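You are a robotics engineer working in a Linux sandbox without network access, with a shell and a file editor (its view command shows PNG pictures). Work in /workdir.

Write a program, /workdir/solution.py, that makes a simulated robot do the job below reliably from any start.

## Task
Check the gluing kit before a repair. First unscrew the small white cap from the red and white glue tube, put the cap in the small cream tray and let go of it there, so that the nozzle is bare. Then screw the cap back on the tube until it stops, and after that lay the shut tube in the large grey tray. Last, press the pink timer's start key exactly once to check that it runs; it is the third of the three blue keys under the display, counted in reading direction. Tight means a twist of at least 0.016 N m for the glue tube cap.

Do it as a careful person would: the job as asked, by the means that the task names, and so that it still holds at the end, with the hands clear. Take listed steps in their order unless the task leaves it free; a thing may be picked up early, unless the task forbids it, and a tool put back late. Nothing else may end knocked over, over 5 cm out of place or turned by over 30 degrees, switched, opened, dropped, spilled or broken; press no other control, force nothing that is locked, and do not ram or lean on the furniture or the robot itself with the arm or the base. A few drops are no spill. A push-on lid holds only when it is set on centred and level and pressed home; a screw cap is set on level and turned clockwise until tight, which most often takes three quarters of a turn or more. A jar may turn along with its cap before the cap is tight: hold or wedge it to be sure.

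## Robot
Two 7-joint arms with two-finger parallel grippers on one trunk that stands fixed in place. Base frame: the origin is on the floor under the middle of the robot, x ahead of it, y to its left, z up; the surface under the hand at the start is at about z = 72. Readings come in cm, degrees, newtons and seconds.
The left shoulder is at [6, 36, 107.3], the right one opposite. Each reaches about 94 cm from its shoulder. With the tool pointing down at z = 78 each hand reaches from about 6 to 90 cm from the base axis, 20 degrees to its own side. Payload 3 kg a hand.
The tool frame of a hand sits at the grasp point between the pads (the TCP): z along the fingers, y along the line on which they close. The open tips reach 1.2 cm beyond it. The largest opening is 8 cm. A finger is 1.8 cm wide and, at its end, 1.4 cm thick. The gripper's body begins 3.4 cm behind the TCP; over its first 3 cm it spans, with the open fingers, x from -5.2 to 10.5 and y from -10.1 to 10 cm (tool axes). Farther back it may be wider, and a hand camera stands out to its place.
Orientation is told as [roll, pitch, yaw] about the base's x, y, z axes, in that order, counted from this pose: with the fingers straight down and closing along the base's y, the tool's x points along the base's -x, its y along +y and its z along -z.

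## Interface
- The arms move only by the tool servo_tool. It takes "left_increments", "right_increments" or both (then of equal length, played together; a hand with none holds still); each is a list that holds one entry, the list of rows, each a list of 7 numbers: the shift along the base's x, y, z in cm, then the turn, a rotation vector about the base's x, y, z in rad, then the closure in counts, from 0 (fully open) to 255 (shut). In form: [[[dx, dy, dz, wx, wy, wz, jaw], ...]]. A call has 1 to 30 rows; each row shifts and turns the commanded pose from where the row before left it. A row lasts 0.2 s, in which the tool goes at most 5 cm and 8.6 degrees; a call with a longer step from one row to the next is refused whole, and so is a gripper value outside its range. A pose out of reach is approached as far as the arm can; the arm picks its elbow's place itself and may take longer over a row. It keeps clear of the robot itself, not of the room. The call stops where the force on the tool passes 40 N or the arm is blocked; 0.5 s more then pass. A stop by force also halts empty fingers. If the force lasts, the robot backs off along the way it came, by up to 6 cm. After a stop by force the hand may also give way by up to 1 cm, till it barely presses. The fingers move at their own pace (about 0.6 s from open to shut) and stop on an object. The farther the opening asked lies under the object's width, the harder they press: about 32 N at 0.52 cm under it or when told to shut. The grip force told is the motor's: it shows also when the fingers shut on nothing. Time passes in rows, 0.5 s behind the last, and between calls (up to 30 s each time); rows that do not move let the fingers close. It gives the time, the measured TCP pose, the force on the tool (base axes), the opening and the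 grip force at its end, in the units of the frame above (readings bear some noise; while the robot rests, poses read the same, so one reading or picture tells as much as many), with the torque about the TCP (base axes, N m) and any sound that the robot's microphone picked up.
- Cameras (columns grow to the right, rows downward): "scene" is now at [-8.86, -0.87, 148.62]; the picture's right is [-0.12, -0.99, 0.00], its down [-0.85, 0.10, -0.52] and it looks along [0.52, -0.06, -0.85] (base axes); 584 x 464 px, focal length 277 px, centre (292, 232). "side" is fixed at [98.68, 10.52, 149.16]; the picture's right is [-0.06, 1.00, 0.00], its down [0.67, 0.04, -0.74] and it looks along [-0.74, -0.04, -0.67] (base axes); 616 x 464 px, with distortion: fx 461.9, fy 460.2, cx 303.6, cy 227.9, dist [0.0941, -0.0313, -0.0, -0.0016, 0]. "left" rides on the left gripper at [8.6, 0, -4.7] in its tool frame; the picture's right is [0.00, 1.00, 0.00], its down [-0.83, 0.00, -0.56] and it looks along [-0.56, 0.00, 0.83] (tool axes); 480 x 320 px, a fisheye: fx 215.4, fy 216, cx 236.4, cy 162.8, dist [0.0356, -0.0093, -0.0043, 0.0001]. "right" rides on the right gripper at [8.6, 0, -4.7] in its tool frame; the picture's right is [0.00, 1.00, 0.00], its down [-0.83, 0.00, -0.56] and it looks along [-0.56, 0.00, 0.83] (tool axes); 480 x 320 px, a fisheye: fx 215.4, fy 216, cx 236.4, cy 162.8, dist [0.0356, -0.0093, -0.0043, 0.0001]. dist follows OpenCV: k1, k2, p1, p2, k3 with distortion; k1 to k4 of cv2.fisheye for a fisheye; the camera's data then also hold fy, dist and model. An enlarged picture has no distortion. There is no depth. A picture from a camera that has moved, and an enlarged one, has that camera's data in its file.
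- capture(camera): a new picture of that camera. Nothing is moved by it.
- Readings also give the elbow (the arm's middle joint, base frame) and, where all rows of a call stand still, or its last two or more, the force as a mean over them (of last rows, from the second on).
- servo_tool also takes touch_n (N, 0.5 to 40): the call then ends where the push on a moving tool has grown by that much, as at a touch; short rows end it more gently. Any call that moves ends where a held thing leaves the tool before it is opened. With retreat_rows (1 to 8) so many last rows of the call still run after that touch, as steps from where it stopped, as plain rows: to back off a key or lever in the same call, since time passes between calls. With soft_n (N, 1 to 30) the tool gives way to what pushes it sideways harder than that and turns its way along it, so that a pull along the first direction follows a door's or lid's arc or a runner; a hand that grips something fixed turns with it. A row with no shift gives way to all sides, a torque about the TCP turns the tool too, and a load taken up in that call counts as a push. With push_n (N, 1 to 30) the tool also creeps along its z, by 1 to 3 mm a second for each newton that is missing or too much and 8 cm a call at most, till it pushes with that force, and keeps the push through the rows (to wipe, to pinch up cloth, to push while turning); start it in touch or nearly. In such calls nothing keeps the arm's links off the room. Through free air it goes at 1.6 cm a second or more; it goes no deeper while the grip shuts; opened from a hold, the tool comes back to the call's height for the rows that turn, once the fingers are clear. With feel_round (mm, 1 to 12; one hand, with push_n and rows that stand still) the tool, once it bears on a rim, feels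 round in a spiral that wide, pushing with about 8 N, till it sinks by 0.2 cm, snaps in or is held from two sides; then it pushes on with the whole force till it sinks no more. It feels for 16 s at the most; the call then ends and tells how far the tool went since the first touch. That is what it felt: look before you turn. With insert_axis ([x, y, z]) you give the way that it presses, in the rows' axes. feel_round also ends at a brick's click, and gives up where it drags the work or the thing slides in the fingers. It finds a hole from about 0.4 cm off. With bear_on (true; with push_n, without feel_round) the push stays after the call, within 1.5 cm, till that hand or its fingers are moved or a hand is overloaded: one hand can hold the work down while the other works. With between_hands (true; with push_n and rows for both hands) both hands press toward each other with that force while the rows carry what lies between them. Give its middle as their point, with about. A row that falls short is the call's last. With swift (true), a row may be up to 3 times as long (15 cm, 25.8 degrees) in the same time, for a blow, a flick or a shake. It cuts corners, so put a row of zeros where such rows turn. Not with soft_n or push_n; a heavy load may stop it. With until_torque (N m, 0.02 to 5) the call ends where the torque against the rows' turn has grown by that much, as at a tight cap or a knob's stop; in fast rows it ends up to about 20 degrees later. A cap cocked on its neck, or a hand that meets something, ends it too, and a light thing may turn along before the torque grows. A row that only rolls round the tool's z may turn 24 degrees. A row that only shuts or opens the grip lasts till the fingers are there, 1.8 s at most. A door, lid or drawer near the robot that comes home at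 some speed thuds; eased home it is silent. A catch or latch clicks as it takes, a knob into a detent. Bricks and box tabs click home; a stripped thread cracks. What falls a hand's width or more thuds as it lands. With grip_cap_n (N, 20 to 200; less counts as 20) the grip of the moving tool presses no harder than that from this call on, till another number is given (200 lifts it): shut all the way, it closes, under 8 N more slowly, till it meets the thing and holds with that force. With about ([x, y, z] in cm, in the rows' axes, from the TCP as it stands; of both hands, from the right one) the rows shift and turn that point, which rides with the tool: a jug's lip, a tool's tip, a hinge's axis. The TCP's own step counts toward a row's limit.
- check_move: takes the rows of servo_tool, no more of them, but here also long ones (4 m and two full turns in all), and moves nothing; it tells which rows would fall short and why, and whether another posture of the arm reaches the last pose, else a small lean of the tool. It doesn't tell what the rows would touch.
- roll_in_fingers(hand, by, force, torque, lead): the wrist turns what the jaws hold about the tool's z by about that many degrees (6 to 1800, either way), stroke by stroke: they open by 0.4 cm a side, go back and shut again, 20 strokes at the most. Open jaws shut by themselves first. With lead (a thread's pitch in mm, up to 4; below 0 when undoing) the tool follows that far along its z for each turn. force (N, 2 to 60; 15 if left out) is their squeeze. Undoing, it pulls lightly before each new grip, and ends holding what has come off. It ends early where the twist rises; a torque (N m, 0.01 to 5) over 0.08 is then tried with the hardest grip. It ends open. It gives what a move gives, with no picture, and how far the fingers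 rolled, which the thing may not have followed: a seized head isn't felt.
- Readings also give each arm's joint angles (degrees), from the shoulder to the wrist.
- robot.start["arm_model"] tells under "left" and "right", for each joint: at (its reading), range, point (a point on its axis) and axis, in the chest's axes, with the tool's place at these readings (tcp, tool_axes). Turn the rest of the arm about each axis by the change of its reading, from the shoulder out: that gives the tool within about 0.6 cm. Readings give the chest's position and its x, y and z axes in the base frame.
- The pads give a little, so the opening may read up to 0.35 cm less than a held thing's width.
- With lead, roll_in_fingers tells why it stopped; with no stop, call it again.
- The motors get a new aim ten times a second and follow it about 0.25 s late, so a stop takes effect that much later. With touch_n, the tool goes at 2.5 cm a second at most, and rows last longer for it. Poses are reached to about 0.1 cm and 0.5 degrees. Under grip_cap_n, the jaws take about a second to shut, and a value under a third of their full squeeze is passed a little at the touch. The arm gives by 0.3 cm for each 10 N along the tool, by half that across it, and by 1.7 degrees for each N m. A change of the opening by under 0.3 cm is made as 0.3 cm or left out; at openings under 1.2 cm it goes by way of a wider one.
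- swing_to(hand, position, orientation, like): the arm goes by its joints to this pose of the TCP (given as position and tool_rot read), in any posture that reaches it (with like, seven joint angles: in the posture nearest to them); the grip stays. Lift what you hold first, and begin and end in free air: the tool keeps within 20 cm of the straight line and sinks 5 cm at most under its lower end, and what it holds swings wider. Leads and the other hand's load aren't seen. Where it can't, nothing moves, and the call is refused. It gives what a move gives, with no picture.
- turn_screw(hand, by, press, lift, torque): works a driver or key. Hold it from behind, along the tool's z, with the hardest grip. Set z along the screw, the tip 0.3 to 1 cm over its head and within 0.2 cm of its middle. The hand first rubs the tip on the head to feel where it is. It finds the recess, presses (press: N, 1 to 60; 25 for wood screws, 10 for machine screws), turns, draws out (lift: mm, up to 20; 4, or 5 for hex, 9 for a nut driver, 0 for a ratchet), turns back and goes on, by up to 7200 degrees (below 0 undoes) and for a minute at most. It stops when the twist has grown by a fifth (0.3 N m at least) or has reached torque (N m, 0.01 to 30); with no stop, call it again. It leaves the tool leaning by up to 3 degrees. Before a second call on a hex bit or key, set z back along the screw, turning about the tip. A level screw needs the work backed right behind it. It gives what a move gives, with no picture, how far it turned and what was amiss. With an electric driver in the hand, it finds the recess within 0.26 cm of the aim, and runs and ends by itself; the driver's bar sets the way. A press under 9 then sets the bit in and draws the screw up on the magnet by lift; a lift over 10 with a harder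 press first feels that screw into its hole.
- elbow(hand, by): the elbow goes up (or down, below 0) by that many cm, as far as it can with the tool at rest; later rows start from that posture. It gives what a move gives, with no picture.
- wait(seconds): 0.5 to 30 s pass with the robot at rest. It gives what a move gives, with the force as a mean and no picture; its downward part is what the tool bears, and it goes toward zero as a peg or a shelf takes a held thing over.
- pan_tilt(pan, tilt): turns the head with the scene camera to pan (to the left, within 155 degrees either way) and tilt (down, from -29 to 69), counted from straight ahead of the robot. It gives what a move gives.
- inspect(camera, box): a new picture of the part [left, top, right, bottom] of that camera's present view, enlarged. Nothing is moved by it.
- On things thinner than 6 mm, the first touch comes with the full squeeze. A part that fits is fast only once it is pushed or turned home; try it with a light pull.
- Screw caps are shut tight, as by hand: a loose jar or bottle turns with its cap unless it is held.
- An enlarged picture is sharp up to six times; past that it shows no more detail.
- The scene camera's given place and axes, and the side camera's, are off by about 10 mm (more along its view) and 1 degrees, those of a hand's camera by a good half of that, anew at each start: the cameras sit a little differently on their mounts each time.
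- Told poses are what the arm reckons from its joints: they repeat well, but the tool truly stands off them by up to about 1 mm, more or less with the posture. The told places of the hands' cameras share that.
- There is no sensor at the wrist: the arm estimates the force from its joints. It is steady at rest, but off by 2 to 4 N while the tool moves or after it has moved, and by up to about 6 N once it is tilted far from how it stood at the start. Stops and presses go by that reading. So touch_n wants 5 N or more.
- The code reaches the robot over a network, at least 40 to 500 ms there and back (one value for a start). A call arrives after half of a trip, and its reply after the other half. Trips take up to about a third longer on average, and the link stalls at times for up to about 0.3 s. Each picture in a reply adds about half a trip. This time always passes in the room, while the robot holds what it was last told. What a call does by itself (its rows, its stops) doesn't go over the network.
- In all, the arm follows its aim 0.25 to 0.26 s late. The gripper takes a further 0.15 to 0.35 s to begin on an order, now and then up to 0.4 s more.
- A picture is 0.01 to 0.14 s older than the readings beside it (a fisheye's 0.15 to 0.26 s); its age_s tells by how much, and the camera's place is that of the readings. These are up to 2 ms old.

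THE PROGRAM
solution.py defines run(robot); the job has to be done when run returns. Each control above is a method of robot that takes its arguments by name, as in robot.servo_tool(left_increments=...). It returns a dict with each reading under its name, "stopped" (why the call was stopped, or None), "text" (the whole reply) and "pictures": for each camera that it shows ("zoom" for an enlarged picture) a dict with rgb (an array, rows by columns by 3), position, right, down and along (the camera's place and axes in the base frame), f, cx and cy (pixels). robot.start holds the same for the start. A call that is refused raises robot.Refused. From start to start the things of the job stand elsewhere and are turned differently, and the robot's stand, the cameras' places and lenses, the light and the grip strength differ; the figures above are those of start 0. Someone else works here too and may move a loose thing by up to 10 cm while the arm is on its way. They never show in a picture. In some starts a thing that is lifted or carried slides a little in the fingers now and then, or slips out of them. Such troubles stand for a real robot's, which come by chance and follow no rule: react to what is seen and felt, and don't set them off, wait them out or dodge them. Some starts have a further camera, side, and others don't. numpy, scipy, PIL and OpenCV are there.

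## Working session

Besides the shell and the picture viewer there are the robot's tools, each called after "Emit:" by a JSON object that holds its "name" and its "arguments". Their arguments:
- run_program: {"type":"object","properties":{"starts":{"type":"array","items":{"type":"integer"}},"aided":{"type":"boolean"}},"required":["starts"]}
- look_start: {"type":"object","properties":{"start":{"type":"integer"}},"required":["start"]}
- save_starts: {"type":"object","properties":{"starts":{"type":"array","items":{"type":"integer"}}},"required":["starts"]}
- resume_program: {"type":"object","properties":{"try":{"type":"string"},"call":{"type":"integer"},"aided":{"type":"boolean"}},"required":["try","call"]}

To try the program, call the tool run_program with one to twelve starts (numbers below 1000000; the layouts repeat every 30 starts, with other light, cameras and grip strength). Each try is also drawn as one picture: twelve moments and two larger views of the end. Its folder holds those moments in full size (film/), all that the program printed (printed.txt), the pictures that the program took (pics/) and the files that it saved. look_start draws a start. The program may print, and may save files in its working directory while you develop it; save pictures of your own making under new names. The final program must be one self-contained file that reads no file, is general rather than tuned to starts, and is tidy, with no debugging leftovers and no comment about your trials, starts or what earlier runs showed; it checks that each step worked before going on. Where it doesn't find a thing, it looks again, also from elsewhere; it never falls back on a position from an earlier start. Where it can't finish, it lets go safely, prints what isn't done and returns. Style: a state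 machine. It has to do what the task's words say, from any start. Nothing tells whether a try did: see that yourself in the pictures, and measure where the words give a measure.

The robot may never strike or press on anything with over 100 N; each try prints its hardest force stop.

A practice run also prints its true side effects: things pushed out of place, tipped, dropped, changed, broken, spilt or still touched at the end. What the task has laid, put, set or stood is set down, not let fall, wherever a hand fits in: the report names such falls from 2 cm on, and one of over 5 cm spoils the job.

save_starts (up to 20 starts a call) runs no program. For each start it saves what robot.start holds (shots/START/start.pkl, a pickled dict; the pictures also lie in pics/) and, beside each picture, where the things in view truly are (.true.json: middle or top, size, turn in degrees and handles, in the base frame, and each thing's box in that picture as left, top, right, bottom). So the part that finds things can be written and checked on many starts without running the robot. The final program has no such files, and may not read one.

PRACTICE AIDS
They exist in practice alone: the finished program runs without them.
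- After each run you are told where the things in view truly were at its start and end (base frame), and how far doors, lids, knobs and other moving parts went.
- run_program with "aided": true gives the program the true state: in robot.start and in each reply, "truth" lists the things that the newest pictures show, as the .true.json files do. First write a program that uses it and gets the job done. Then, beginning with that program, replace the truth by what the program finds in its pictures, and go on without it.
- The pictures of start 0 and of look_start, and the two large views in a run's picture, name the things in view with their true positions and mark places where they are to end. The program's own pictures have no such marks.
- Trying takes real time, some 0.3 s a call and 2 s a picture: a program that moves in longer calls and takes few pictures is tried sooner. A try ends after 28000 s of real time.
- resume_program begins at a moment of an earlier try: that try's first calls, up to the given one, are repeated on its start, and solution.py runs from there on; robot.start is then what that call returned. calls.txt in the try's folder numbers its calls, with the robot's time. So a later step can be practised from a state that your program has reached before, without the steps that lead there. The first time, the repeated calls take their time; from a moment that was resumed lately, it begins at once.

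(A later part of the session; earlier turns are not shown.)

Emit:
{"name": "run_program", "arguments": {"starts": [163,165,167,169,171,173], "aided": false}}

```text
start 163: the program ran to its end; ended at 220 s after 136 calls; force stops 0; side effects: none; picture: runs/032_start163/film.png
truly, at the start (base frame, cm): glue tube middle [48.0, 4.9, 72.8], turned -90.0 degrees; glue tube cap middle [41.8, 4.8, 73.3], turned -90.0 degrees; screw tray top [61.1, -10.9, 72.2], turned 60.0 degrees; scrap tray top [51.5, -38.1, 72.4], turned 103.0 degrees; timer start key middle [60.4, 25.0, 74.3], slid to -0.0 (shut 0.0, open 0.2); timer minute key middle [60.4, 29.0, 74.3], slid to -0.0 (shut 0.0, open 0.2); timer second key middle [60.4, 27.0, 74.3], slid to -0.0 (shut 0.0, open 0.2); screw tray middle [61.1, -10.9, 72.9], turned 60.0 degrees; pink kitchen timer middle [63.0, 27.0, 74.3], turned -90.0 degrees; scrap tray middle [51.4, -38.1, 74.6], turned 103.0 degrees; test lamp cord middle [78.2, 31.9, 74.7]; test lamp plug middle [83.4, 23.0, 76.5], turned -86.0 degrees; soldering iron plug middle [83.8, 18.0, 76.5], turned -86.0 degrees; power strip middle [84.1, 14.2, 73.6], turned -86.0 degrees; blue notebook cover middle [80.5, -31.4, 72.5], turned to -0.0 degrees (shut 0.0, open 180.0); blue notebook middle [80.6, -31.5, 72.2], turned -72.0 degrees
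truly, at the end (base frame, cm): glue tube middle [51.7, -38.8, 73.2], turned -168.0 degrees; glue tube cap middle [50.4, -32.8, 73.7], turned 12.0 degrees; screw tray top [61.1, -10.9, 72.2], turned 60.0 degrees; scrap tray top [51.5, -38.1, 72.4], turned 103.0 degrees; timer start key middle [60.4, 25.0, 74.3], slid to -0.0 (shut 0.0, open 0.2); timer minute key middle [60.4, 29.0, 74.3], slid to -0.0 (shut 0.0, open 0.2); timer second key middle [60.4, 27.0, 74.3], slid to -0.0 (shut 0.0, open 0.2); pink kitchen timer middle [63.0, 27.0, 74.3], turned -90.0 degrees; scrap tray middle [51.4, -38.1, 74.6], turned 103.0 degrees; test lamp cord middle [78.2, 31.9, 74.7]; test lamp holder middle [82.0, 50.0, 75.1], turned -90.0 degrees; test lamp plug middle [83.4, 23.0, 76.5], turned -86.0 degrees; soldering iron plug middle [83.8, 18.0, 76.5], turned -86.0 degrees; screw tray middle [61.1, -10.9, 72.9], turned 60.0 degrees; blue mains tester middle [71.5, -47.6, 72.7], turned -87.0 degrees; power strip middle [84.1, 14.2, 73.6], turned -86.0 degrees
truly, parts that move: timer start key slides from 0 (shut) to 2 (open) mm: -0 at the start, -0 to 1.5 on the way, -0 at the end; timer minute key slides from 0 (shut) to 2 (open) mm: -0 at the start, -0 to -0 on the way, -0 at the end; timer second key slides from 0 (shut) to 2 (open) mm: -0 at the start, -0 to -0 on the way, -0 at the end; blue notebook cover turns from 0 (shut) to 180 (open) degrees: -0 at the start, -0 to -0 on the way, -0 at the end; power strip switch turns from 0 (shut) to 24 (open) degrees: -0 at the start, -0 to -0 on the way, -0 at the end; yellow notebook cover turns from 0 (shut) to 180 (open) degrees: -0 at the start, -0 to -0 on the way, -0 at the end
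0 s: SURVEY
7 s: FETCH_TUBE
22 s: UNSCREW
  the cap is off and the nozzle is bare
68 s: STOW_CAP
  the cap rests in the cream tray
91 s: FETCH_CAP
98 s: SEAT_CAP
122 s: TIGHTEN
  the cap is at its stop after 532 degrees
182 s: LAY_TUBE
202 s: PRESS_START
  the start key clicked
The job is done.

start 165: the program ran to its end; ended at 217 s after 131 calls; force stops 0; side effects: none; picture: runs/032_start165/film.png
truly, at the start (base frame, cm): glue tube middle [43.0, 9.9, 72.8], turned -90.0 degrees; glue tube cap middle [36.8, 9.8, 73.3], turned -90.0 degrees; screw tray top [52.0, 0.3, 72.2], turned 163.0 degrees; scrap tray top [47.7, -46.3, 72.2], turned -2.0 degrees; timer start key middle [55.4, 30.0, 74.3], slid to -0.0 (shut 0.0, open 0.2); pink kitchen timer middle [58.0, 32.0, 74.3], turned -90.0 degrees; timer second key middle [55.4, 32.0, 74.3], slid to -0.0 (shut 0.0, open 0.2); timer minute key middle [55.4, 34.0, 74.3], slid to -0.0 (shut 0.0, open 0.2); test lamp cord middle [73.2, 36.9, 74.7]; test lamp plug middle [78.4, 28.0, 76.5], turned -86.0 degrees; soldering iron plug middle [78.8, 23.0, 76.5], turned -86.0 degrees; power strip middle [79.1, 19.2, 73.6], turned -86.0 degrees; power strip switch middle [79.6, 11.8, 75.4], turned to -0.0 degrees (shut 0.0, open 24.0); screw tray middle [52.0, 0.3, 72.9], turned 163.0 degrees; test lamp holder middle [77.0, 55.0, 75.1], turned -90.0 degrees; scrap tray middle [47.7, -46.3, 74.5], turned -2.0 degrees
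truly, at the end (base frame, cm): glue tube middle [47.1, -46.6, 73.1], turned 87.0 degrees; glue tube cap middle [53.3, -47.0, 73.6], turned -93.0 degrees; screw tray top [52.0, 0.3, 72.2], turned 163.0 degrees; scrap tray top [47.7, -46.3, 72.2], turned -2.0 degrees; timer start key middle [55.5, 30.0, 74.3], slid to -0.0 (shut 0.0, open 0.2); timer minute key middle [55.5, 34.0, 74.3], slid to -0.0 (shut 0.0, open 0.2); timer second key middle [55.5, 32.0, 74.3], slid to -0.0 (shut 0.0, open 0.2); pink kitchen timer middle [58.0, 32.0, 74.3], turned -90.0 degrees; test lamp cord middle [73.2, 36.9, 74.7]; scrap tray middle [47.7, -46.3, 74.5], turned -2.0 degrees; test lamp plug middle [78.4, 28.0, 76.5], turned -86.0 degrees; soldering iron plug middle [78.8, 23.0, 76.5], turned -86.0 degrees; test lamp holder middle [77.0, 55.0, 75.1], turned -90.0 degrees; blue mains tester middle [66.5, -42.6, 72.7], turned -87.0 degrees; power strip middle [79.1, 19.2, 73.6], turned -86.0 degrees
truly, parts that move: timer start key slides from 0 (shut) to 2 (open) mm: -0 at the start, -0 to 1.5 on the way, -0 at the end; timer second key slides from 0 (shut) to 2 (open) mm: -0 at the start, -0 to -0 on the way, -0 at the end; timer minute key slides from 0 (shut) to 2 (open) mm: -0 at the start, -0 to -0 on the way, -0 at the end; power strip switch turns from 0 (shut) to 24 (open) degrees: -0 at the start, -0 to -0 on the way, -0 at the end; blue notebook cover turns from 0 (shut) to 180 (open) degrees: -0 at the start, -0 to -0 on the way, -0 at the end; yellow notebook cover turns from 0 (shut) to 180 (open) degrees: -0 at the start, -0 to -0 on the way, -0 at the end
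0 s: SURVEY
8 s: FETCH_TUBE
24 s: UNSCREW
  the cap is off and the nozzle is bare
69 s: STOW_CAP
  the cap rests in the cream tray
89 s: FETCH_CAP
96 s: SEAT_CAP
117 s: TIGHTEN
  the cap is at its stop after 541 degrees
180 s: LAY_TUBE
200 s: PRESS_START
  the start key clicked
The job is done.

start 167: the program ran to its end; ended at 239 s after 134 calls; force stops 0; side effects: none; picture: runs/032_start167/film.png
truly, at the start (base frame, cm): glue tube middle [48.0, 9.9, 72.8], turned -90.0 degrees; glue tube cap middle [41.8, 9.8, 73.3], turned -90.0 degrees; screw tray top [65.7, 14.9, 72.2], turned -32.0 degrees; scrap tray top [54.0, -26.6, 72.4], turned -75.0 degrees; timer start key middle [60.4, 30.0, 74.3], slid to -0.0 (shut 0.0, open 0.2); timer minute key middle [60.4, 34.0, 74.3], slid to -0.0 (shut 0.0, open 0.2); timer second key middle [60.4, 32.0, 74.3], slid to -0.0 (shut 0.0, open 0.2); pink kitchen timer middle [63.0, 32.0, 74.3], turned -90.0 degrees; scrap tray middle [54.0, -26.6, 74.7], turned -75.0 degrees; blue notebook cover middle [80.6, -26.4, 72.5], turned to -0.0 degrees (shut 0.0, open 180.0); blue notebook middle [80.6, -26.5, 72.2], turned -72.0 degrees; screw tray middle [65.7, 14.9, 72.9], turned -32.0 degrees; blue mains tester middle [71.5, -42.6, 72.7], turned -87.0 degrees; red-ringed circuit board middle [88.5, -5.1, 72.7], turned -84.0 degrees; test lamp cord middle [78.2, 36.9, 74.7]; yellow notebook cover middle [83.9, -38.2, 72.8], turned to -0.0 degrees (shut 0.0, open 180.0)
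truly, at the end (base frame, cm): glue tube middle [53.8, -27.2, 73.3], turned -166.0 degrees; glue tube cap middle [52.3, -21.3, 73.8], turned 15.0 degrees; screw tray top [65.7, 14.9, 72.2], turned -32.0 degrees; scrap tray top [54.0, -26.6, 72.4], turned -75.0 degrees; timer start key middle [60.5, 30.0, 74.3], slid to -0.0 (shut 0.0, open 0.2); timer minute key middle [60.5, 34.0, 74.3], slid to -0.0 (shut 0.0, open 0.2); timer second key middle [60.5, 32.0, 74.3], slid to -0.0 (shut 0.0, open 0.2); pink kitchen timer middle [63.0, 32.0, 74.3], turned -90.0 degrees; test lamp cord middle [78.2, 36.9, 74.7]; scrap tray middle [54.0, -26.6, 74.7], turned -75.0 degrees; test lamp plug middle [83.4, 28.0, 76.5], turned -86.0 degrees; screw tray middle [65.7, 14.9, 72.9], turned -32.0 degrees; soldering iron plug middle [83.8, 23.0, 76.5], turned -86.0 degrees; test lamp holder middle [82.0, 55.0, 75.1], turned -90.0 degrees; power strip middle [84.1, 19.2, 73.6], turned -86.0 degrees; blue mains tester middle [71.5, -42.6, 72.7], turned -87.0 degrees
truly, parts that move: timer start key slides from 0 (shut) to 2 (open) mm: -0 at the start, -0 to 1.5 on the way, -0 at the end; timer minute key slides from 0 (shut) to 2 (open) mm: -0 at the start, -0 to -0 on the way, -0 at the end; timer second key slides from 0 (shut) to 2 (open) mm: -0 at the start, -0 to -0 on the way, -0 at the end; blue notebook cover turns from 0 (shut) to 180 (open) degrees: -0 at the start, -0 to -0 on the way, -0 at the end; yellow notebook cover turns from 0 (shut) to 180 (open) degrees: -0 at the start, -0 to -0 on the way, -0 at the end; power strip switch turns from 0 (shut) to 24 (open) degrees: -0 at the start, -0 to -0 on the way, -0 at the end
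0 s: SURVEY
9 s: FETCH_TUBE
27 s: UNSCREW
  the cap is off and the nozzle is bare
76 s: STOW_CAP
  the cap rests in the cream tray
103 s: FETCH_CAP
111 s: SEAT_CAP
137 s: TIGHTEN
  the cap is at its stop after 531 degrees
201 s: LAY_TUBE
221 s: PRESS_START
  the start key clicked
The job is done.

start 169: the program ran to its end; ended at 215 s after 132 calls; force stops 0; side effects: none; picture: runs/032_start169/film.png
truly, at the start (base frame, cm): glue tube middle [48.0, 9.9, 72.8], turned -90.0 degrees; glue tube cap middle [41.8, 9.8, 73.3], turned -90.0 degrees; screw tray top [66.1, 9.7, 72.2], turned -134.0 degrees; scrap tray top [51.0, -23.1, 72.2], turned -86.0 degrees; timer start key middle [60.4, 30.0, 74.3], slid to -0.0 (shut 0.0, open 0.2); timer second key middle [60.4, 32.0, 74.3], slid to -0.0 (shut 0.0, open 0.2); timer minute key middle [60.4, 34.0, 74.3], slid to -0.0 (shut 0.0, open 0.2); pink kitchen timer middle [63.0, 32.0, 74.3], turned -90.0 degrees; scrap tray middle [51.0, -23.1, 74.5], turned -86.0 degrees; blue notebook cover middle [80.6, -26.4, 72.5], turned to -0.0 degrees (shut 0.0, open 180.0); blue notebook middle [80.6, -26.5, 72.2], turned -72.0 degrees; test lamp cord middle [78.2, 36.9, 74.7]; screw tray middle [66.1, 9.7, 72.9], turned -134.0 degrees; blue mains tester middle [71.5, -42.6, 72.7], turned -87.0 degrees; test lamp plug middle [83.4, 28.0, 76.5], turned -86.0 degrees; red-ringed circuit board middle [88.5, -5.1, 72.7], turned -84.0 degrees
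truly, at the end (base frame, cm): glue tube middle [50.8, -23.7, 73.1], turned -178.0 degrees; glue tube cap middle [50.6, -17.5, 73.6], turned 2.0 degrees; screw tray top [66.1, 9.7, 72.2], turned -134.0 degrees; scrap tray top [51.0, -23.1, 72.2], turned -86.0 degrees; timer start key middle [60.4, 30.0, 74.3], slid to -0.0 (shut 0.0, open 0.2); timer minute key middle [60.4, 34.0, 74.3], slid to -0.0 (shut 0.0, open 0.2); timer second key middle [60.4, 32.0, 74.3], slid to -0.0 (shut 0.0, open 0.2); pink kitchen timer middle [63.0, 32.0, 74.3], turned -90.0 degrees; test lamp cord middle [78.2, 36.9, 74.7]; scrap tray middle [51.0, -23.1, 74.5], turned -86.0 degrees; test lamp plug middle [83.4, 28.0, 76.5], turned -86.0 degrees; soldering iron plug middle [83.8, 23.0, 76.5], turned -86.0 degrees; test lamp holder middle [82.0, 55.0, 75.1], turned -90.0 degrees; screw tray middle [66.1, 9.7, 72.9], turned -134.0 degrees; power strip middle [84.1, 19.2, 73.6], turned -86.0 degrees; blue mains tester middle [71.5, -42.6, 72.7], turned -87.0 degrees
truly, parts that move: timer start key slides from 0 (shut) to 2 (open) mm: -0 at the start, -0 to 1.5 on the way, -0 at the end; timer second key slides from 0 (shut) to 2 (open) mm: -0 at the start, -0 to -0 on the way, -0 at the end; timer minute key slides from 0 (shut) to 2 (open) mm: -0 at the start, -0 to -0 on the way, -0 at the end; blue notebook cover turns from 0 (shut) to 180 (open) degrees: -0 at the start, -0 to -0 on the way, -0 at the end; power strip switch turns from 0 (shut) to 24 (open) degrees: -0 at the start, -0 to -0 on the way, -0 at the end; yellow notebook cover turns from 0 (shut) to 180 (open) degrees: -0 at the start, -0 to -0 on the way, -0 at the end
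0 s: SURVEY
8 s: FETCH_TUBE
24 s: UNSCREW
  the cap is off and the nozzle is bare
69 s: STOW_CAP
  the cap rests in the cream tray
89 s: FETCH_CAP
96 s: SEAT_CAP
116 s: TIGHTEN
  the cap is at its stop after 531 degrees
179 s: LAY_TUBE
198 s: PRESS_START
  the start key clicked
The job is done.

start 171: the program ran to its end; ended at 222 s after 133 calls; force stops 0; side effects: none; picture: runs/032_start171/film.png
truly, at the start (base frame, cm): glue tube middle [48.0, 9.9, 72.8], turned -90.0 degrees; glue tube cap middle [41.8, 9.8, 73.3], turned -90.0 degrees; screw tray top [63.1, 7.3, 72.2], turned -98.0 degrees; scrap tray top [53.1, -14.4, 72.2], turned 4.0 degrees; timer start key middle [60.4, 30.0, 74.3], slid to -0.0 (shut 0.0, open 0.2); timer second key middle [60.4, 32.0, 74.3], slid to -0.0 (shut 0.0, open 0.2); scrap tray middle [53.1, -14.4, 74.5], turned 4.0 degrees; timer minute key middle [60.4, 34.0, 74.3], slid to -0.0 (shut 0.0, open 0.2); pink kitchen timer middle [63.0, 32.0, 74.3], turned -90.0 degrees; screw tray middle [63.1, 7.3, 72.9], turned -98.0 degrees; test lamp cord middle [78.2, 36.9, 74.7]; test lamp plug middle [83.4, 28.0, 76.5], turned -86.0 degrees; soldering iron plug middle [83.8, 23.0, 76.5], turned -86.0 degrees
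truly, at the end (base frame, cm): glue tube middle [52.5, -15.0, 73.1], turned 91.0 degrees; glue tube cap middle [58.6, -14.9, 73.6], turned -88.0 degrees; screw tray top [63.1, 7.3, 72.2], turned -98.0 degrees; scrap tray top [53.1, -14.4, 72.2], turned 4.0 degrees; timer start key middle [60.4, 30.0, 74.3], slid to -0.0 (shut 0.0, open 0.2); timer minute key middle [60.4, 34.0, 74.3], slid to -0.0 (shut 0.0, open 0.2); timer second key middle [60.4, 32.0, 74.3], slid to -0.0 (shut 0.0, open 0.2); pink kitchen timer middle [63.0, 32.0, 74.3], turned -90.0 degrees; test lamp cord middle [78.2, 36.9, 74.7]; test lamp plug middle [83.4, 28.0, 76.5], turned -86.0 degrees; scrap tray middle [53.1, -14.4, 74.5], turned 4.0 degrees; soldering iron plug middle [83.8, 23.0, 76.5], turned -86.0 degrees; test lamp holder middle [82.0, 55.0, 75.1], turned -90.0 degrees; power strip middle [84.1, 19.2, 73.6], turned -86.0 degrees; screw tray middle [63.1, 7.3, 72.9], turned -98.0 degrees; blue mains tester middle [71.5, -42.6, 72.7], turned -87.0 degrees
truly, parts that move: timer start key slides from 0 (shut) to 2 (open) mm: -0 at the start, -0 to 1.5 on the way, -0 at the end; timer second key slides from 0 (shut) to 2 (open) mm: -0 at the start, -0 to -0 on the way, -0 at the end; timer minute key slides from 0 (shut) to 2 (open) mm: -0 at the start, -0 to -0 on the way, -0 at the end; power strip switch turns from 0 (shut) to 24 (open) degrees: -0 at the start, -0 to -0 on the way, -0 at the end; blue notebook cover turns from 0 (shut) to 180 (open) degrees: -0 at the start, -0 to -0 on the way, -0 at the end
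0 s: SURVEY
8 s: FETCH_TUBE
24 s: UNSCREW
  the cap is off and the nozzle is bare
73 s: STOW_CAP
  the cap rests in the cream tray
95 s: FETCH_CAP
103 s: SEAT_CAP
122 s: TIGHTEN
  the cap is at its stop after 532 degrees
186 s: LAY_TUBE
206 s: PRESS_START
  the start key clicked
The job is done.

start 173: the program ran to its end; ended at 231 s after 132 calls; force stops 0; side effects: none; picture: runs/032_start173/film.png
truly, at the start (base frame, cm): glue tube middle [48.0, -0.1, 72.8], turned -90.0 degrees; glue tube cap middle [41.8, -0.2, 73.3], turned -90.0 degrees; screw tray top [67.9, 9.5, 72.3], turned -139.0 degrees; scrap tray top [53.2, -37.2, 72.4], turned 161.0 degrees; timer start key middle [60.4, 20.0, 74.3], slid to -0.0 (shut 0.0, open 0.2); scrap tray middle [53.2, -37.2, 74.7], turned 161.0 degrees; timer second key middle [60.4, 22.0, 74.3], slid to -0.0 (shut 0.0, open 0.2); timer minute key middle [60.4, 24.0, 74.3], slid to -0.0 (shut 0.0, open 0.2); pink kitchen timer middle [63.0, 22.0, 74.3], turned -90.0 degrees; screw tray middle [67.9, 9.5, 72.9], turned -139.0 degrees; test lamp cord middle [78.2, 26.9, 74.7]; blue notebook cover middle [80.6, -36.4, 72.5], turned to -0.0 degrees (shut 0.0, open 180.0); blue notebook middle [80.6, -36.5, 72.2], turned -72.0 degrees; test lamp plug middle [83.4, 18.0, 76.5], turned -86.0 degrees; blue mains tester middle [71.5, -52.6, 72.7], turned -87.0 degrees
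truly, at the end (base frame, cm): glue tube middle [52.9, -37.4, 73.3], turned 72.0 degrees; glue tube cap middle [58.8, -39.3, 73.9], turned -108.0 degrees; screw tray top [67.9, 9.5, 72.3], turned -139.0 degrees; scrap tray top [53.2, -37.2, 72.4], turned 161.0 degrees; timer start key middle [60.5, 20.0, 74.3], slid to -0.0 (shut 0.0, open 0.2); timer minute key middle [60.5, 24.0, 74.3], slid to -0.0 (shut 0.0, open 0.2); timer second key middle [60.5, 22.0, 74.3], slid to -0.0 (shut 0.0, open 0.2); pink kitchen timer middle [63.0, 22.0, 74.3], turned -90.0 degrees; scrap tray middle [53.2, -37.2, 74.7], turned 161.0 degrees; test lamp cord middle [78.2, 26.9, 74.7]; test lamp holder middle [82.0, 45.0, 75.1], turned -90.0 degrees; test lamp plug middle [83.4, 18.0, 76.5], turned -86.0 degrees; screw tray middle [67.9, 9.5, 72.9], turned -139.0 degrees; soldering iron plug middle [83.8, 13.0, 76.5], turned -86.0 degrees
truly, parts that move: timer start key slides from 0 (shut) to 2 (open) mm: -0 at the start, -0 to 1.5 on the way, -0 at the end; timer second key slides from 0 (shut) to 2 (open) mm: -0 at the start, -0 to -0 on the way, -0 at the end; timer minute key slides from 0 (shut) to 2 (open) mm: -0 at the start, -0 to -0 on the way, -0 at the end; blue notebook cover turns from 0 (shut) to 180 (open) degrees: -0 at the start, -0 to -0 on the way, -0 at the end; power strip switch turns from 0 (shut) to 24 (open) degrees: -0 at the start, -0 to -0 on the way, -0 at the end; yellow notebook cover turns from 0 (shut) to 180 (open) degrees: -0 at the start, -0 to -0 on the way, -0 at the end
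0 s: SURVEY
8 s: FETCH_TUBE
24 s: UNSCREW
  the cap is off and the nozzle is bare
73 s: STOW_CAP
  the cap rests in the cream tray
96 s: FETCH_CAP
104 s: SEAT_CAP
126 s: TIGHTEN
  the cap is at its stop after 532 degrees
190 s: LAY_TUBE
212 s: PRESS_START
  the start key clicked
The job is done.
```

Emit:
{"name": "run_program", "arguments": {"starts": [2014,3118,4202,5306,6412,7529], "aided": false}}

```text
start 2014: the program ran to its end; ended at 224 s after 133 calls; force stops 0; side effects: none; picture: runs/033_start2014/film.png
truly, at the start (base frame, cm): glue tube middle [53.0, 4.9, 72.8], turned -90.0 degrees; glue tube cap middle [46.8, 4.8, 73.3], turned -90.0 degrees; screw tray top [68.3, 5.0, 72.2], turned -172.0 degrees; scrap tray top [62.0, -40.0, 72.5], turned -93.0 degrees; timer start key middle [65.4, 25.0, 74.3], slid to -0.0 (shut 0.0, open 0.2); timer second key middle [65.4, 27.0, 74.3], slid to -0.0 (shut 0.0, open 0.2); timer minute key middle [65.4, 29.0, 74.3], slid to -0.0 (shut 0.0, open 0.2); scrap tray middle [61.9, -40.0, 74.7], turned -93.0 degrees; pink kitchen timer middle [68.0, 27.0, 74.3], turned -90.0 degrees; blue mains tester middle [76.5, -47.6, 72.7], turned -87.0 degrees; screw tray middle [68.3, 5.0, 72.9], turned -172.0 degrees; blue notebook cover middle [85.6, -31.4, 72.5], turned to -0.0 degrees (shut 0.0, open 180.0); blue notebook middle [85.6, -31.5, 72.2], turned -72.0 degrees; yellow notebook cover middle [88.9, -43.2, 72.8], turned to -0.0 degrees (shut 0.0, open 180.0); yellow notebook middle [88.9, -43.3, 72.5], turned -80.0 degrees; test lamp cord middle [83.2, 31.9, 74.7]
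truly, at the end (base frame, cm): glue tube middle [61.9, -40.7, 73.3], turned 176.0 degrees; glue tube cap middle [62.2, -34.6, 73.8], turned -4.0 degrees; screw tray top [68.3, 5.0, 72.2], turned -172.0 degrees; scrap tray top [62.0, -40.0, 72.5], turned -93.0 degrees; timer start key middle [65.5, 25.0, 74.3], slid to -0.0 (shut 0.0, open 0.2); timer minute key middle [65.5, 29.0, 74.3], slid to -0.0 (shut 0.0, open 0.2); timer second key middle [65.5, 27.0, 74.3], slid to -0.0 (shut 0.0, open 0.2); pink kitchen timer middle [68.1, 27.0, 74.3], turned -90.0 degrees; test lamp cord middle [83.2, 31.9, 74.7]; test lamp holder middle [87.0, 50.0, 75.1], turned -90.0 degrees; scrap tray middle [61.9, -40.0, 74.7], turned -93.0 degrees; test lamp plug middle [88.4, 23.0, 76.5], turned -86.0 degrees; soldering iron plug middle [88.8, 18.0, 76.5], turned -86.0 degrees; power strip middle [89.1, 14.2, 73.6], turned -86.0 degrees; screw tray middle [68.3, 5.0, 72.9], turned -172.0 degrees
truly, parts that move: timer start key slides from 0 (shut) to 2 (open) mm: -0 at the start, -0 to 1.5 on the way, -0 at the end; timer second key slides from 0 (shut) to 2 (open) mm: -0 at the start, -0 to -0 on the way, -0 at the end; timer minute key slides from 0 (shut) to 2 (open) mm: -0 at the start, -0 to -0 on the way, -0 at the end; blue notebook cover turns from 0 (shut) to 180 (open) degrees: -0 at the start, -0 to -0 on the way, -0 at the end; yellow notebook cover turns from 0 (shut) to 180 (open) degrees: -0 at the start, -0 to -0 on the way, -0 at the end; power strip switch turns from 0 (shut) to 24 (open) degrees: -0 at the start, -0 to -0 on the way, -0 at the end
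0 s: SURVEY
8 s: FETCH_TUBE
25 s: UNSCREW
  the cap is off and the nozzle is bare
73 s: STOW_CAP
  the cap rests in the cream tray
95 s: FETCH_CAP
102 s: SEAT_CAP
126 s: TIGHTEN
  the cap is at its stop after 522 degrees
189 s: LAY_TUBE
208 s: PRESS_START
  the start key clicked
The job is done.

start 3118: the program ran to its end; ended at 234 s after 133 calls; force stops 0; side effects: none; picture: runs/033_start3118/film.png
truly, at the start (base frame, cm): glue tube middle [53.0, 9.9, 72.8], turned -90.0 degrees; glue tube cap middle [46.8, 9.8, 73.3], turned -90.0 degrees; screw tray top [53.4, -10.5, 72.2], turned -29.0 degrees; scrap tray top [57.2, -37.2, 72.2], turned -88.0 degrees; timer start key middle [65.4, 30.0, 74.3], slid to -0.0 (shut 0.0, open 0.2); scrap tray middle [57.2, -37.2, 74.5], turned -88.0 degrees; timer second key middle [65.4, 32.0, 74.3], slid to -0.0 (shut 0.0, open 0.2); timer minute key middle [65.4, 34.0, 74.3], slid to -0.0 (shut 0.0, open 0.2); pink kitchen timer middle [68.0, 32.0, 74.3], turned -90.0 degrees; blue mains tester middle [76.5, -42.6, 72.7], turned -87.0 degrees; screw tray middle [53.4, -10.5, 72.9], turned -29.0 degrees; blue notebook cover middle [85.5, -26.4, 72.5], turned to -0.0 degrees (shut 0.0, open 180.0); blue notebook middle [85.6, -26.5, 72.2], turned -72.0 degrees; test lamp cord middle [83.2, 36.9, 74.7]; yellow notebook cover middle [88.9, -38.2, 72.8], turned to -0.0 degrees (shut 0.0, open 180.0); test lamp plug middle [88.4, 28.0, 76.5], turned -86.0 degrees
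truly, at the end (base frame, cm): glue tube middle [56.7, -39.8, 73.1], turned -177.0 degrees; glue tube cap middle [56.3, -33.6, 73.6], turned 3.0 degrees; screw tray top [53.4, -10.5, 72.2], turned -29.0 degrees; scrap tray top [57.2, -37.2, 72.2], turned -88.0 degrees; timer start key middle [65.4, 30.0, 74.3], slid to -0.0 (shut 0.0, open 0.2); timer minute key middle [65.4, 34.0, 74.3], slid to -0.0 (shut 0.0, open 0.2); timer second key middle [65.4, 32.0, 74.3], slid to -0.0 (shut 0.0, open 0.2); pink kitchen timer middle [68.0, 32.0, 74.3], turned -90.0 degrees; test lamp cord middle [83.2, 36.9, 74.7]; scrap tray middle [57.2, -37.2, 74.5], turned -88.0 degrees; test lamp plug middle [88.4, 28.0, 76.5], turned -86.0 degrees; soldering iron plug middle [88.8, 23.0, 76.5], turned -86.0 degrees; test lamp holder middle [87.0, 55.0, 75.1], turned -90.0 degrees; screw tray middle [53.4, -10.5, 72.9], turned -29.0 degrees; power strip middle [89.1, 19.2, 73.6], turned -86.0 degrees
truly, parts that move: timer start key slides from 0 (shut) to 2 (open) mm: -0 at the start, -0 to 1.5 on the way, -0 at the end; timer second key slides from 0 (shut) to 2 (open) mm: -0 at the start, -0 to -0 on the way, -0 at the end; timer minute key slides from 0 (shut) to 2 (open) mm: -0 at the start, -0 to -0 on the way, -0 at the end; blue notebook cover turns from 0 (shut) to 180 (open) degrees: -0 at the start, -0 to -0 on the way, -0 at the end; yellow notebook cover turns from 0 (shut) to 180 (open) degrees: -0 at the start, -0 to -0 on the way, -0 at the end; power strip switch turns from 0 (shut) to 24 (open) degrees: -0 at the start, -0 to -0 on the way, -0 at the end
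0 s: SURVEY
9 s: FETCH_TUBE
27 s: UNSCREW
  the cap is off and the nozzle is bare
75 s: STOW_CAP
  the cap rests in the cream tray
96 s: FETCH_CAP
103 s: SEAT_CAP
133 s: TIGHTEN
  the cap is at its stop after 532 degrees
197 s: LAY_TUBE
217 s: PRESS_START
  the start key clicked
The job is done.

start 4202: the program ran to its end; ended at 221 s after 133 calls; force stops 0; side effects: none; picture: runs/033_start4202/film.png
truly, at the start (base frame, cm): glue tube middle [43.0, 14.9, 72.8], turned -90.0 degrees; glue tube cap middle [36.8, 14.8, 73.3], turned -90.0 degrees; screw tray top [62.1, 18.1, 72.4], turned 27.0 degrees; scrap tray top [50.3, -21.4, 72.5], turned 103.0 degrees; timer start key middle [55.4, 35.0, 74.3], slid to -0.0 (shut 0.0, open 0.2); timer second key middle [55.4, 37.0, 74.3], slid to -0.0 (shut 0.0, open 0.2); timer minute key middle [55.4, 39.0, 74.3], slid to -0.0 (shut 0.0, open 0.2); pink kitchen timer middle [58.0, 37.0, 74.3], turned -90.0 degrees; scrap tray middle [50.3, -21.4, 74.7], turned 103.0 degrees; blue notebook cover middle [75.5, -21.4, 72.5], turned to -0.0 degrees (shut 0.0, open 180.0); blue notebook middle [75.6, -21.5, 72.2], turned -72.0 degrees; blue mains tester middle [66.5, -37.6, 72.7], turned -87.0 degrees; screw tray middle [62.1, 18.1, 73.1], turned 27.0 degrees; yellow notebook cover middle [78.9, -33.2, 72.8], turned to -0.0 degrees (shut 0.0, open 180.0); yellow notebook middle [78.9, -33.3, 72.5], turned -80.0 degrees; red-ringed circuit board middle [83.5, -0.1, 72.7], turned -84.0 degrees
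truly, at the end (base frame, cm): glue tube middle [50.1, -22.3, 73.3], turned -166.0 degrees; glue tube cap middle [48.7, -16.3, 73.8], turned 14.0 degrees; screw tray top [62.1, 18.1, 72.4], turned 27.0 degrees; scrap tray top [50.3, -21.4, 72.5], turned 103.0 degrees; timer start key middle [55.5, 35.0, 74.3], slid to -0.0 (shut 0.0, open 0.2); timer minute key middle [55.5, 39.0, 74.3], slid to -0.0 (shut 0.0, open 0.2); timer second key middle [55.5, 37.0, 74.3], slid to -0.0 (shut 0.0, open 0.2); pink kitchen timer middle [58.1, 37.0, 74.3], turned -90.0 degrees; test lamp cord middle [73.2, 41.9, 74.7]; scrap tray middle [50.3, -21.4, 74.7], turned 103.0 degrees; test lamp plug middle [78.4, 33.0, 76.5], turned -86.0 degrees; screw tray middle [62.1, 18.1, 73.1], turned 27.0 degrees; soldering iron plug middle [78.8, 28.0, 76.5], turned -86.0 degrees; blue mains tester middle [66.5, -37.6, 72.7], turned -87.0 degrees; power strip middle [79.1, 24.2, 73.6], turned -86.0 degrees; test lamp holder middle [77.0, 60.0, 75.1], turned -90.0 degrees
truly, parts that move: timer start key slides from 0 (shut) to 2 (open) mm: -0 at the start, -0 to 1.5 on the way, -0 at the end; timer second key slides from 0 (shut) to 2 (open) mm: -0 at the start, -0 to -0 on the way, -0 at the end; timer minute key slides from 0 (shut) to 2 (open) mm: -0 at the start, -0 to -0 on the way, -0 at the end; blue notebook cover turns from 0 (shut) to 180 (open) degrees: -0 at the start, -0 to -0 on the way, -0 at the end; yellow notebook cover turns from 0 (shut) to 180 (open) degrees: -0 at the start, -0 to -0 on the way, -0 at the end; power strip switch turns from 0 (shut) to 24 (open) degrees: -0 at the start, -0 to -0 on the way, -0 at the end
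0 s: SURVEY
8 s: FETCH_TUBE
26 s: UNSCREW
  the cap is off and the nozzle is bare
72 s: STOW_CAP
  the cap rests in the cream tray
93 s: FETCH_CAP
100 s: SEAT_CAP
123 s: TIGHTEN
  the cap is at its stop after 542 degrees
184 s: LAY_TUBE
204 s: PRESS_START
  the start key clicked
The job is done.

start 5306: the program ran to its end; ended at 585 s after 482 calls; force stops 1, the hardest at 40 N; side effects: none; picture: runs/033_start5306/film.png
truly, at the start (base frame, cm): glue tube middle [58.0, 9.9, 72.8], turned -90.0 degrees; glue tube cap middle [51.8, 9.8, 73.3], turned -90.0 degrees; screw tray top [71.1, -8.8, 72.2], turned -57.0 degrees; scrap tray top [61.8, -31.5, 72.4], turned -82.0 degrees; timer start key middle [70.4, 30.0, 74.3], slid to -0.0 (shut 0.0, open 0.2); timer second key middle [70.4, 32.0, 74.3], slid to -0.0 (shut 0.0, open 0.2); timer minute key middle [70.4, 34.0, 74.3], slid to -0.0 (shut 0.0, open 0.2); pink kitchen timer middle [73.0, 32.0, 74.3], turned -90.0 degrees; scrap tray middle [61.8, -31.5, 74.6], turned -82.0 degrees; screw tray middle [71.1, -8.8, 72.9], turned -57.0 degrees; test lamp cord middle [88.2, 36.9, 74.7]; blue mains tester middle [81.5, -42.6, 72.7], turned -87.0 degrees; test lamp plug middle [93.4, 28.0, 76.5], turned -86.0 degrees; soldering iron plug middle [93.8, 23.0, 76.5], turned -86.0 degrees; blue notebook cover middle [90.5, -26.4, 72.5], turned to -0.0 degrees (shut 0.0, open 180.0); blue notebook middle [90.6, -26.5, 72.2], turned -72.0 degrees
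truly, at the end (base frame, cm): glue tube middle [58.0, 9.9, 72.8], turned -91.0 degrees; glue tube cap middle [74.4, -10.1, 72.8], turned 51.0 degrees; screw tray top [71.1, -8.8, 72.2], turned -57.0 degrees; scrap tray top [61.8, -31.5, 72.4], turned -82.0 degrees; timer start key middle [70.4, 30.0, 74.3], slid to -0.0 (shut 0.0, open 0.2); timer minute key middle [70.4, 34.0, 74.3], slid to -0.0 (shut 0.0, open 0.2); timer second key middle [70.4, 32.0, 74.3], slid to -0.0 (shut 0.0, open 0.2); pink kitchen timer middle [73.0, 32.0, 74.3], turned -90.0 degrees; test lamp cord middle [88.2, 36.9, 74.7]; scrap tray middle [61.8, -31.5, 74.6], turned -82.0 degrees; test lamp plug middle [93.4, 28.0, 76.5], turned -86.0 degrees; test lamp holder middle [92.0, 55.0, 75.1], turned -90.0 degrees; soldering iron plug middle [93.8, 23.0, 76.5], turned -86.0 degrees; power strip middle [94.1, 19.2, 73.6], turned -86.0 degrees
truly, parts that move: timer start key slides from 0 (shut) to 2 (open) mm: -0 at the start, -0 to -0 on the way, -0 at the end; timer second key slides from 0 (shut) to 2 (open) mm: -0 at the start, -0 to -0 on the way, -0 at the end; timer minute key slides from 0 (shut) to 2 (open) mm: -0 at the start, -0 to -0 on the way, -0 at the end; blue notebook cover turns from 0 (shut) to 180 (open) degrees: -0 at the start, -0 to -0 on the way, -0 at the end; power strip switch turns from 0 (shut) to 24 (open) degrees: -0 at the start, -0 to -0 on the way, -0 at the end; yellow notebook cover turns from 0 (shut) to 180 (open) degrees: -0 at the start, -0 to -0 on the way, -0 at the end
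0 s: SURVEY
7 s: FETCH_TUBE
24 s: UNSCREW
  the cap is off and the nozzle is bare
71 s: STOW_CAP
  the cap rests in the cream tray
96 s: FETCH_CAP
  the move was stopped: stopped in row 1 (left hand): the force on the tool passed its limit at 40 N (the readings are from after the stop); the commanded pose is now the measured one
102 s: FETCH_CAP
  the cap is not to be seen
189 s: FETCH_CAP
  the cap is not to be seen
274 s: FETCH_CAP
  the cap is not to be seen
374 s: FETCH_CAP
  the cap is not to be seen
459 s: FETCH_CAP
  the cap is not to be seen
Not done: screwing the cap back on; laying the shut tube in the grey tray; pressing the timer's start key

start 6412: the program ran to its end; ended at 263 s after 137 calls; force stops 0; side effects: none; picture: runs/033_start6412/film.png
truly, at the start (base frame, cm): glue tube middle [48.0, 9.9, 72.8], turned -90.0 degrees; glue tube cap middle [41.8, 9.8, 73.3], turned -90.0 degrees; screw tray top [63.7, 3.4, 72.2], turned -36.0 degrees; scrap tray top [52.1, -22.9, 72.2], turned 72.0 degrees; timer start key middle [60.4, 30.0, 74.3], slid to -0.0 (shut 0.0, open 0.2); timer minute key middle [60.4, 34.0, 74.3], slid to -0.0 (shut 0.0, open 0.2); timer second key middle [60.4, 32.0, 74.3], slid to -0.0 (shut 0.0, open 0.2); pink kitchen timer middle [63.0, 32.0, 74.3], turned -90.0 degrees; scrap tray middle [52.1, -22.9, 74.5], turned 72.0 degrees; screw tray middle [63.7, 3.4, 72.9], turned -36.0 degrees; test lamp cord middle [78.2, 36.9, 74.7]; test lamp plug middle [83.4, 28.0, 76.5], turned -86.0 degrees; blue notebook cover middle [80.5, -26.4, 72.5], turned to -0.0 degrees (shut 0.0, open 180.0); blue notebook middle [80.6, -26.5, 72.2], turned -72.0 degrees; soldering iron plug middle [83.8, 23.0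, 76.5], turned -86.0 degrees; red-ringed circuit board middle [88.5, -5.1, 72.7], turned -84.0 degrees
truly, at the end (base frame, cm): glue tube middle [51.9, -23.8, 73.1], turned 161.0 degrees; glue tube cap middle [53.9, -18.0, 73.6], turned -19.0 degrees; screw tray top [63.7, 3.4, 72.2], turned -36.0 degrees; scrap tray top [52.1, -22.9, 72.2], turned 72.0 degrees; timer start key middle [60.5, 30.0, 74.3], slid to -0.0 (shut 0.0, open 0.2); timer minute key middle [60.5, 34.0, 74.3], slid to -0.0 (shut 0.0, open 0.2); timer second key middle [60.5, 32.0, 74.3], slid to -0.0 (shut 0.0, open 0.2); pink kitchen timer middle [63.0, 32.0, 74.3], turned -90.0 degrees; test lamp cord middle [78.2, 36.9, 74.7]; scrap tray middle [52.1, -22.9, 74.5], turned 72.0 degrees; test lamp plug middle [83.4, 28.0, 76.5], turned -86.0 degrees; soldering iron plug middle [83.8, 23.0, 76.5], turned -86.0 degrees; test lamp holder middle [82.0, 55.0, 75.1], turned -90.0 degrees; power strip middle [84.1, 19.2, 73.6], turned -86.0 degrees; blue mains tester middle [71.5, -42.6, 72.7], turned -87.0 degrees
truly, parts that move: timer start key slides from 0 (shut) to 2 (open) mm: -0 at the start, -0 to 1.5 on the way, -0 at the end; timer minute key slides from 0 (shut) to 2 (open) mm: -0 at the start, -0 to -0 on the way, -0 at the end; timer second key slides from 0 (shut) to 2 (open) mm: -0 at the start, -0 to -0 on the way, -0 at the end; blue notebook cover turns from 0 (shut) to 180 (open) degrees: -0 at the start, -0 to -0 on the way, -0 at the end; power strip switch turns from 0 (shut) to 24 (open) degrees: -0 at the start, -0 to -0 on the way, -0 at the end; yellow notebook cover turns from 0 (shut) to 180 (open) degrees: -0 at the start, -0 to -0 on the way, -0 at the end
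0 s: SURVEY
11 s: FETCH_TUBE
31 s: UNSCREW
  the cap is off and the nozzle is bare
84 s: STOW_CAP
  the cap rests in the cream tray
111 s: FETCH_CAP
120 s: SEAT_CAP
153 s: TIGHTEN
  the cap is at its stop after 531 degrees
219 s: LAY_TUBE
241 s: PRESS_START
  the start key clicked
The job is done.

start 7529: the program ran to its end; ended at 240 s after 133 calls; force stops 0; side effects: none; picture: runs/033_start7529/film.png
truly, at the start (base frame, cm): glue tube middle [53.0, 9.9, 72.8], turned -90.0 degrees; glue tube cap middle [46.8, 9.8, 73.3], turned -90.0 degrees; screw tray top [62.3, -2.9, 72.2], turned -87.0 degrees; scrap tray top [57.2, -30.0, 72.2], turned -90.0 degrees; timer start key middle [65.4, 30.0, 74.3], slid to -0.0 (shut 0.0, open 0.2); scrap tray middle [57.2, -30.0, 74.5], turned -90.0 degrees; timer second key middle [65.4, 32.0, 74.3], slid to -0.0 (shut 0.0, open 0.2); timer minute key middle [65.4, 34.0, 74.3], slid to -0.0 (shut 0.0, open 0.2); pink kitchen timer middle [68.0, 32.0, 74.3], turned -90.0 degrees; blue mains tester middle [76.5, -42.6, 72.7], turned -87.0 degrees; screw tray middle [62.3, -2.9, 72.9], turned -87.0 degrees; blue notebook cover middle [85.5, -26.4, 72.5], turned to -0.0 degrees (shut 0.0, open 180.0); blue notebook middle [85.6, -26.5, 72.2], turned -72.0 degrees; yellow notebook cover middle [88.9, -38.2, 72.8], turned to -0.0 degrees (shut 0.0, open 180.0); yellow notebook middle [88.9, -38.3, 72.5], turned -80.0 degrees
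truly, at the end (base frame, cm): glue tube middle [57.2, -30.4, 73.1], turned 178.0 degrees; glue tube cap middle [57.4, -24.3, 73.6], turned -1.0 degrees; screw tray top [62.3, -2.9, 72.2], turned -87.0 degrees; scrap tray top [57.1, -30.0, 72.2], turned -91.0 degrees; timer start key middle [65.4, 30.0, 74.3], slid to -0.0 (shut 0.0, open 0.2); timer minute key middle [65.4, 34.0, 74.3], slid to -0.0 (shut 0.0, open 0.2); timer second key middle [65.4, 32.0, 74.3], slid to -0.0 (shut 0.0, open 0.2); pink kitchen timer middle [68.0, 32.0, 74.3], turned -90.0 degrees; test lamp cord middle [83.2, 36.9, 74.7]; scrap tray middle [57.1, -30.0, 74.5], turned -91.0 degrees; test lamp plug middle [88.4, 28.0, 76.5], turned -86.0 degrees; soldering iron plug middle [88.8, 23.0, 76.5], turned -86.0 degrees; test lamp holder middle [87.0, 55.0, 75.1], turned -90.0 degrees; power strip middle [89.1, 19.2, 73.6], turned -86.0 degrees
truly, parts that move: timer start key slides from 0 (shut) to 2 (open) mm: -0 at the start, -0 to 1.5 on the way, -0 at the end; timer second key slides from 0 (shut) to 2 (open) mm: -0 at the start, -0 to -0 on the way, -0 at the end; timer minute key slides from 0 (shut) to 2 (open) mm: -0 at the start, -0 to -0 on the way, -0 at the end; blue notebook cover turns from 0 (shut) to 180 (open) degrees: -0 at the start, -0 to -0 on the way, -0 at the end; yellow notebook cover turns from 0 (shut) to 180 (open) degrees: -0 at the start, -0 to -0 on the way, -0 at the end; power strip switch turns from 0 (shut) to 24 (open) degrees: -0 at the start, -0 to -0 on the way, -0 at the end
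0 s: SURVEY
11 s: FETCH_TUBE
30 s: UNSCREW
  the cap is off and the nozzle is bare
80 s: STOW_CAP
  the cap rests in the cream tray
105 s: FETCH_CAP
113 s: SEAT_CAP
138 s: TIGHTEN
  the cap is at its stop after 531 degrees
202 s: LAY_TUBE
223 s: PRESS_START
  the start key clicked
The job is done.
```

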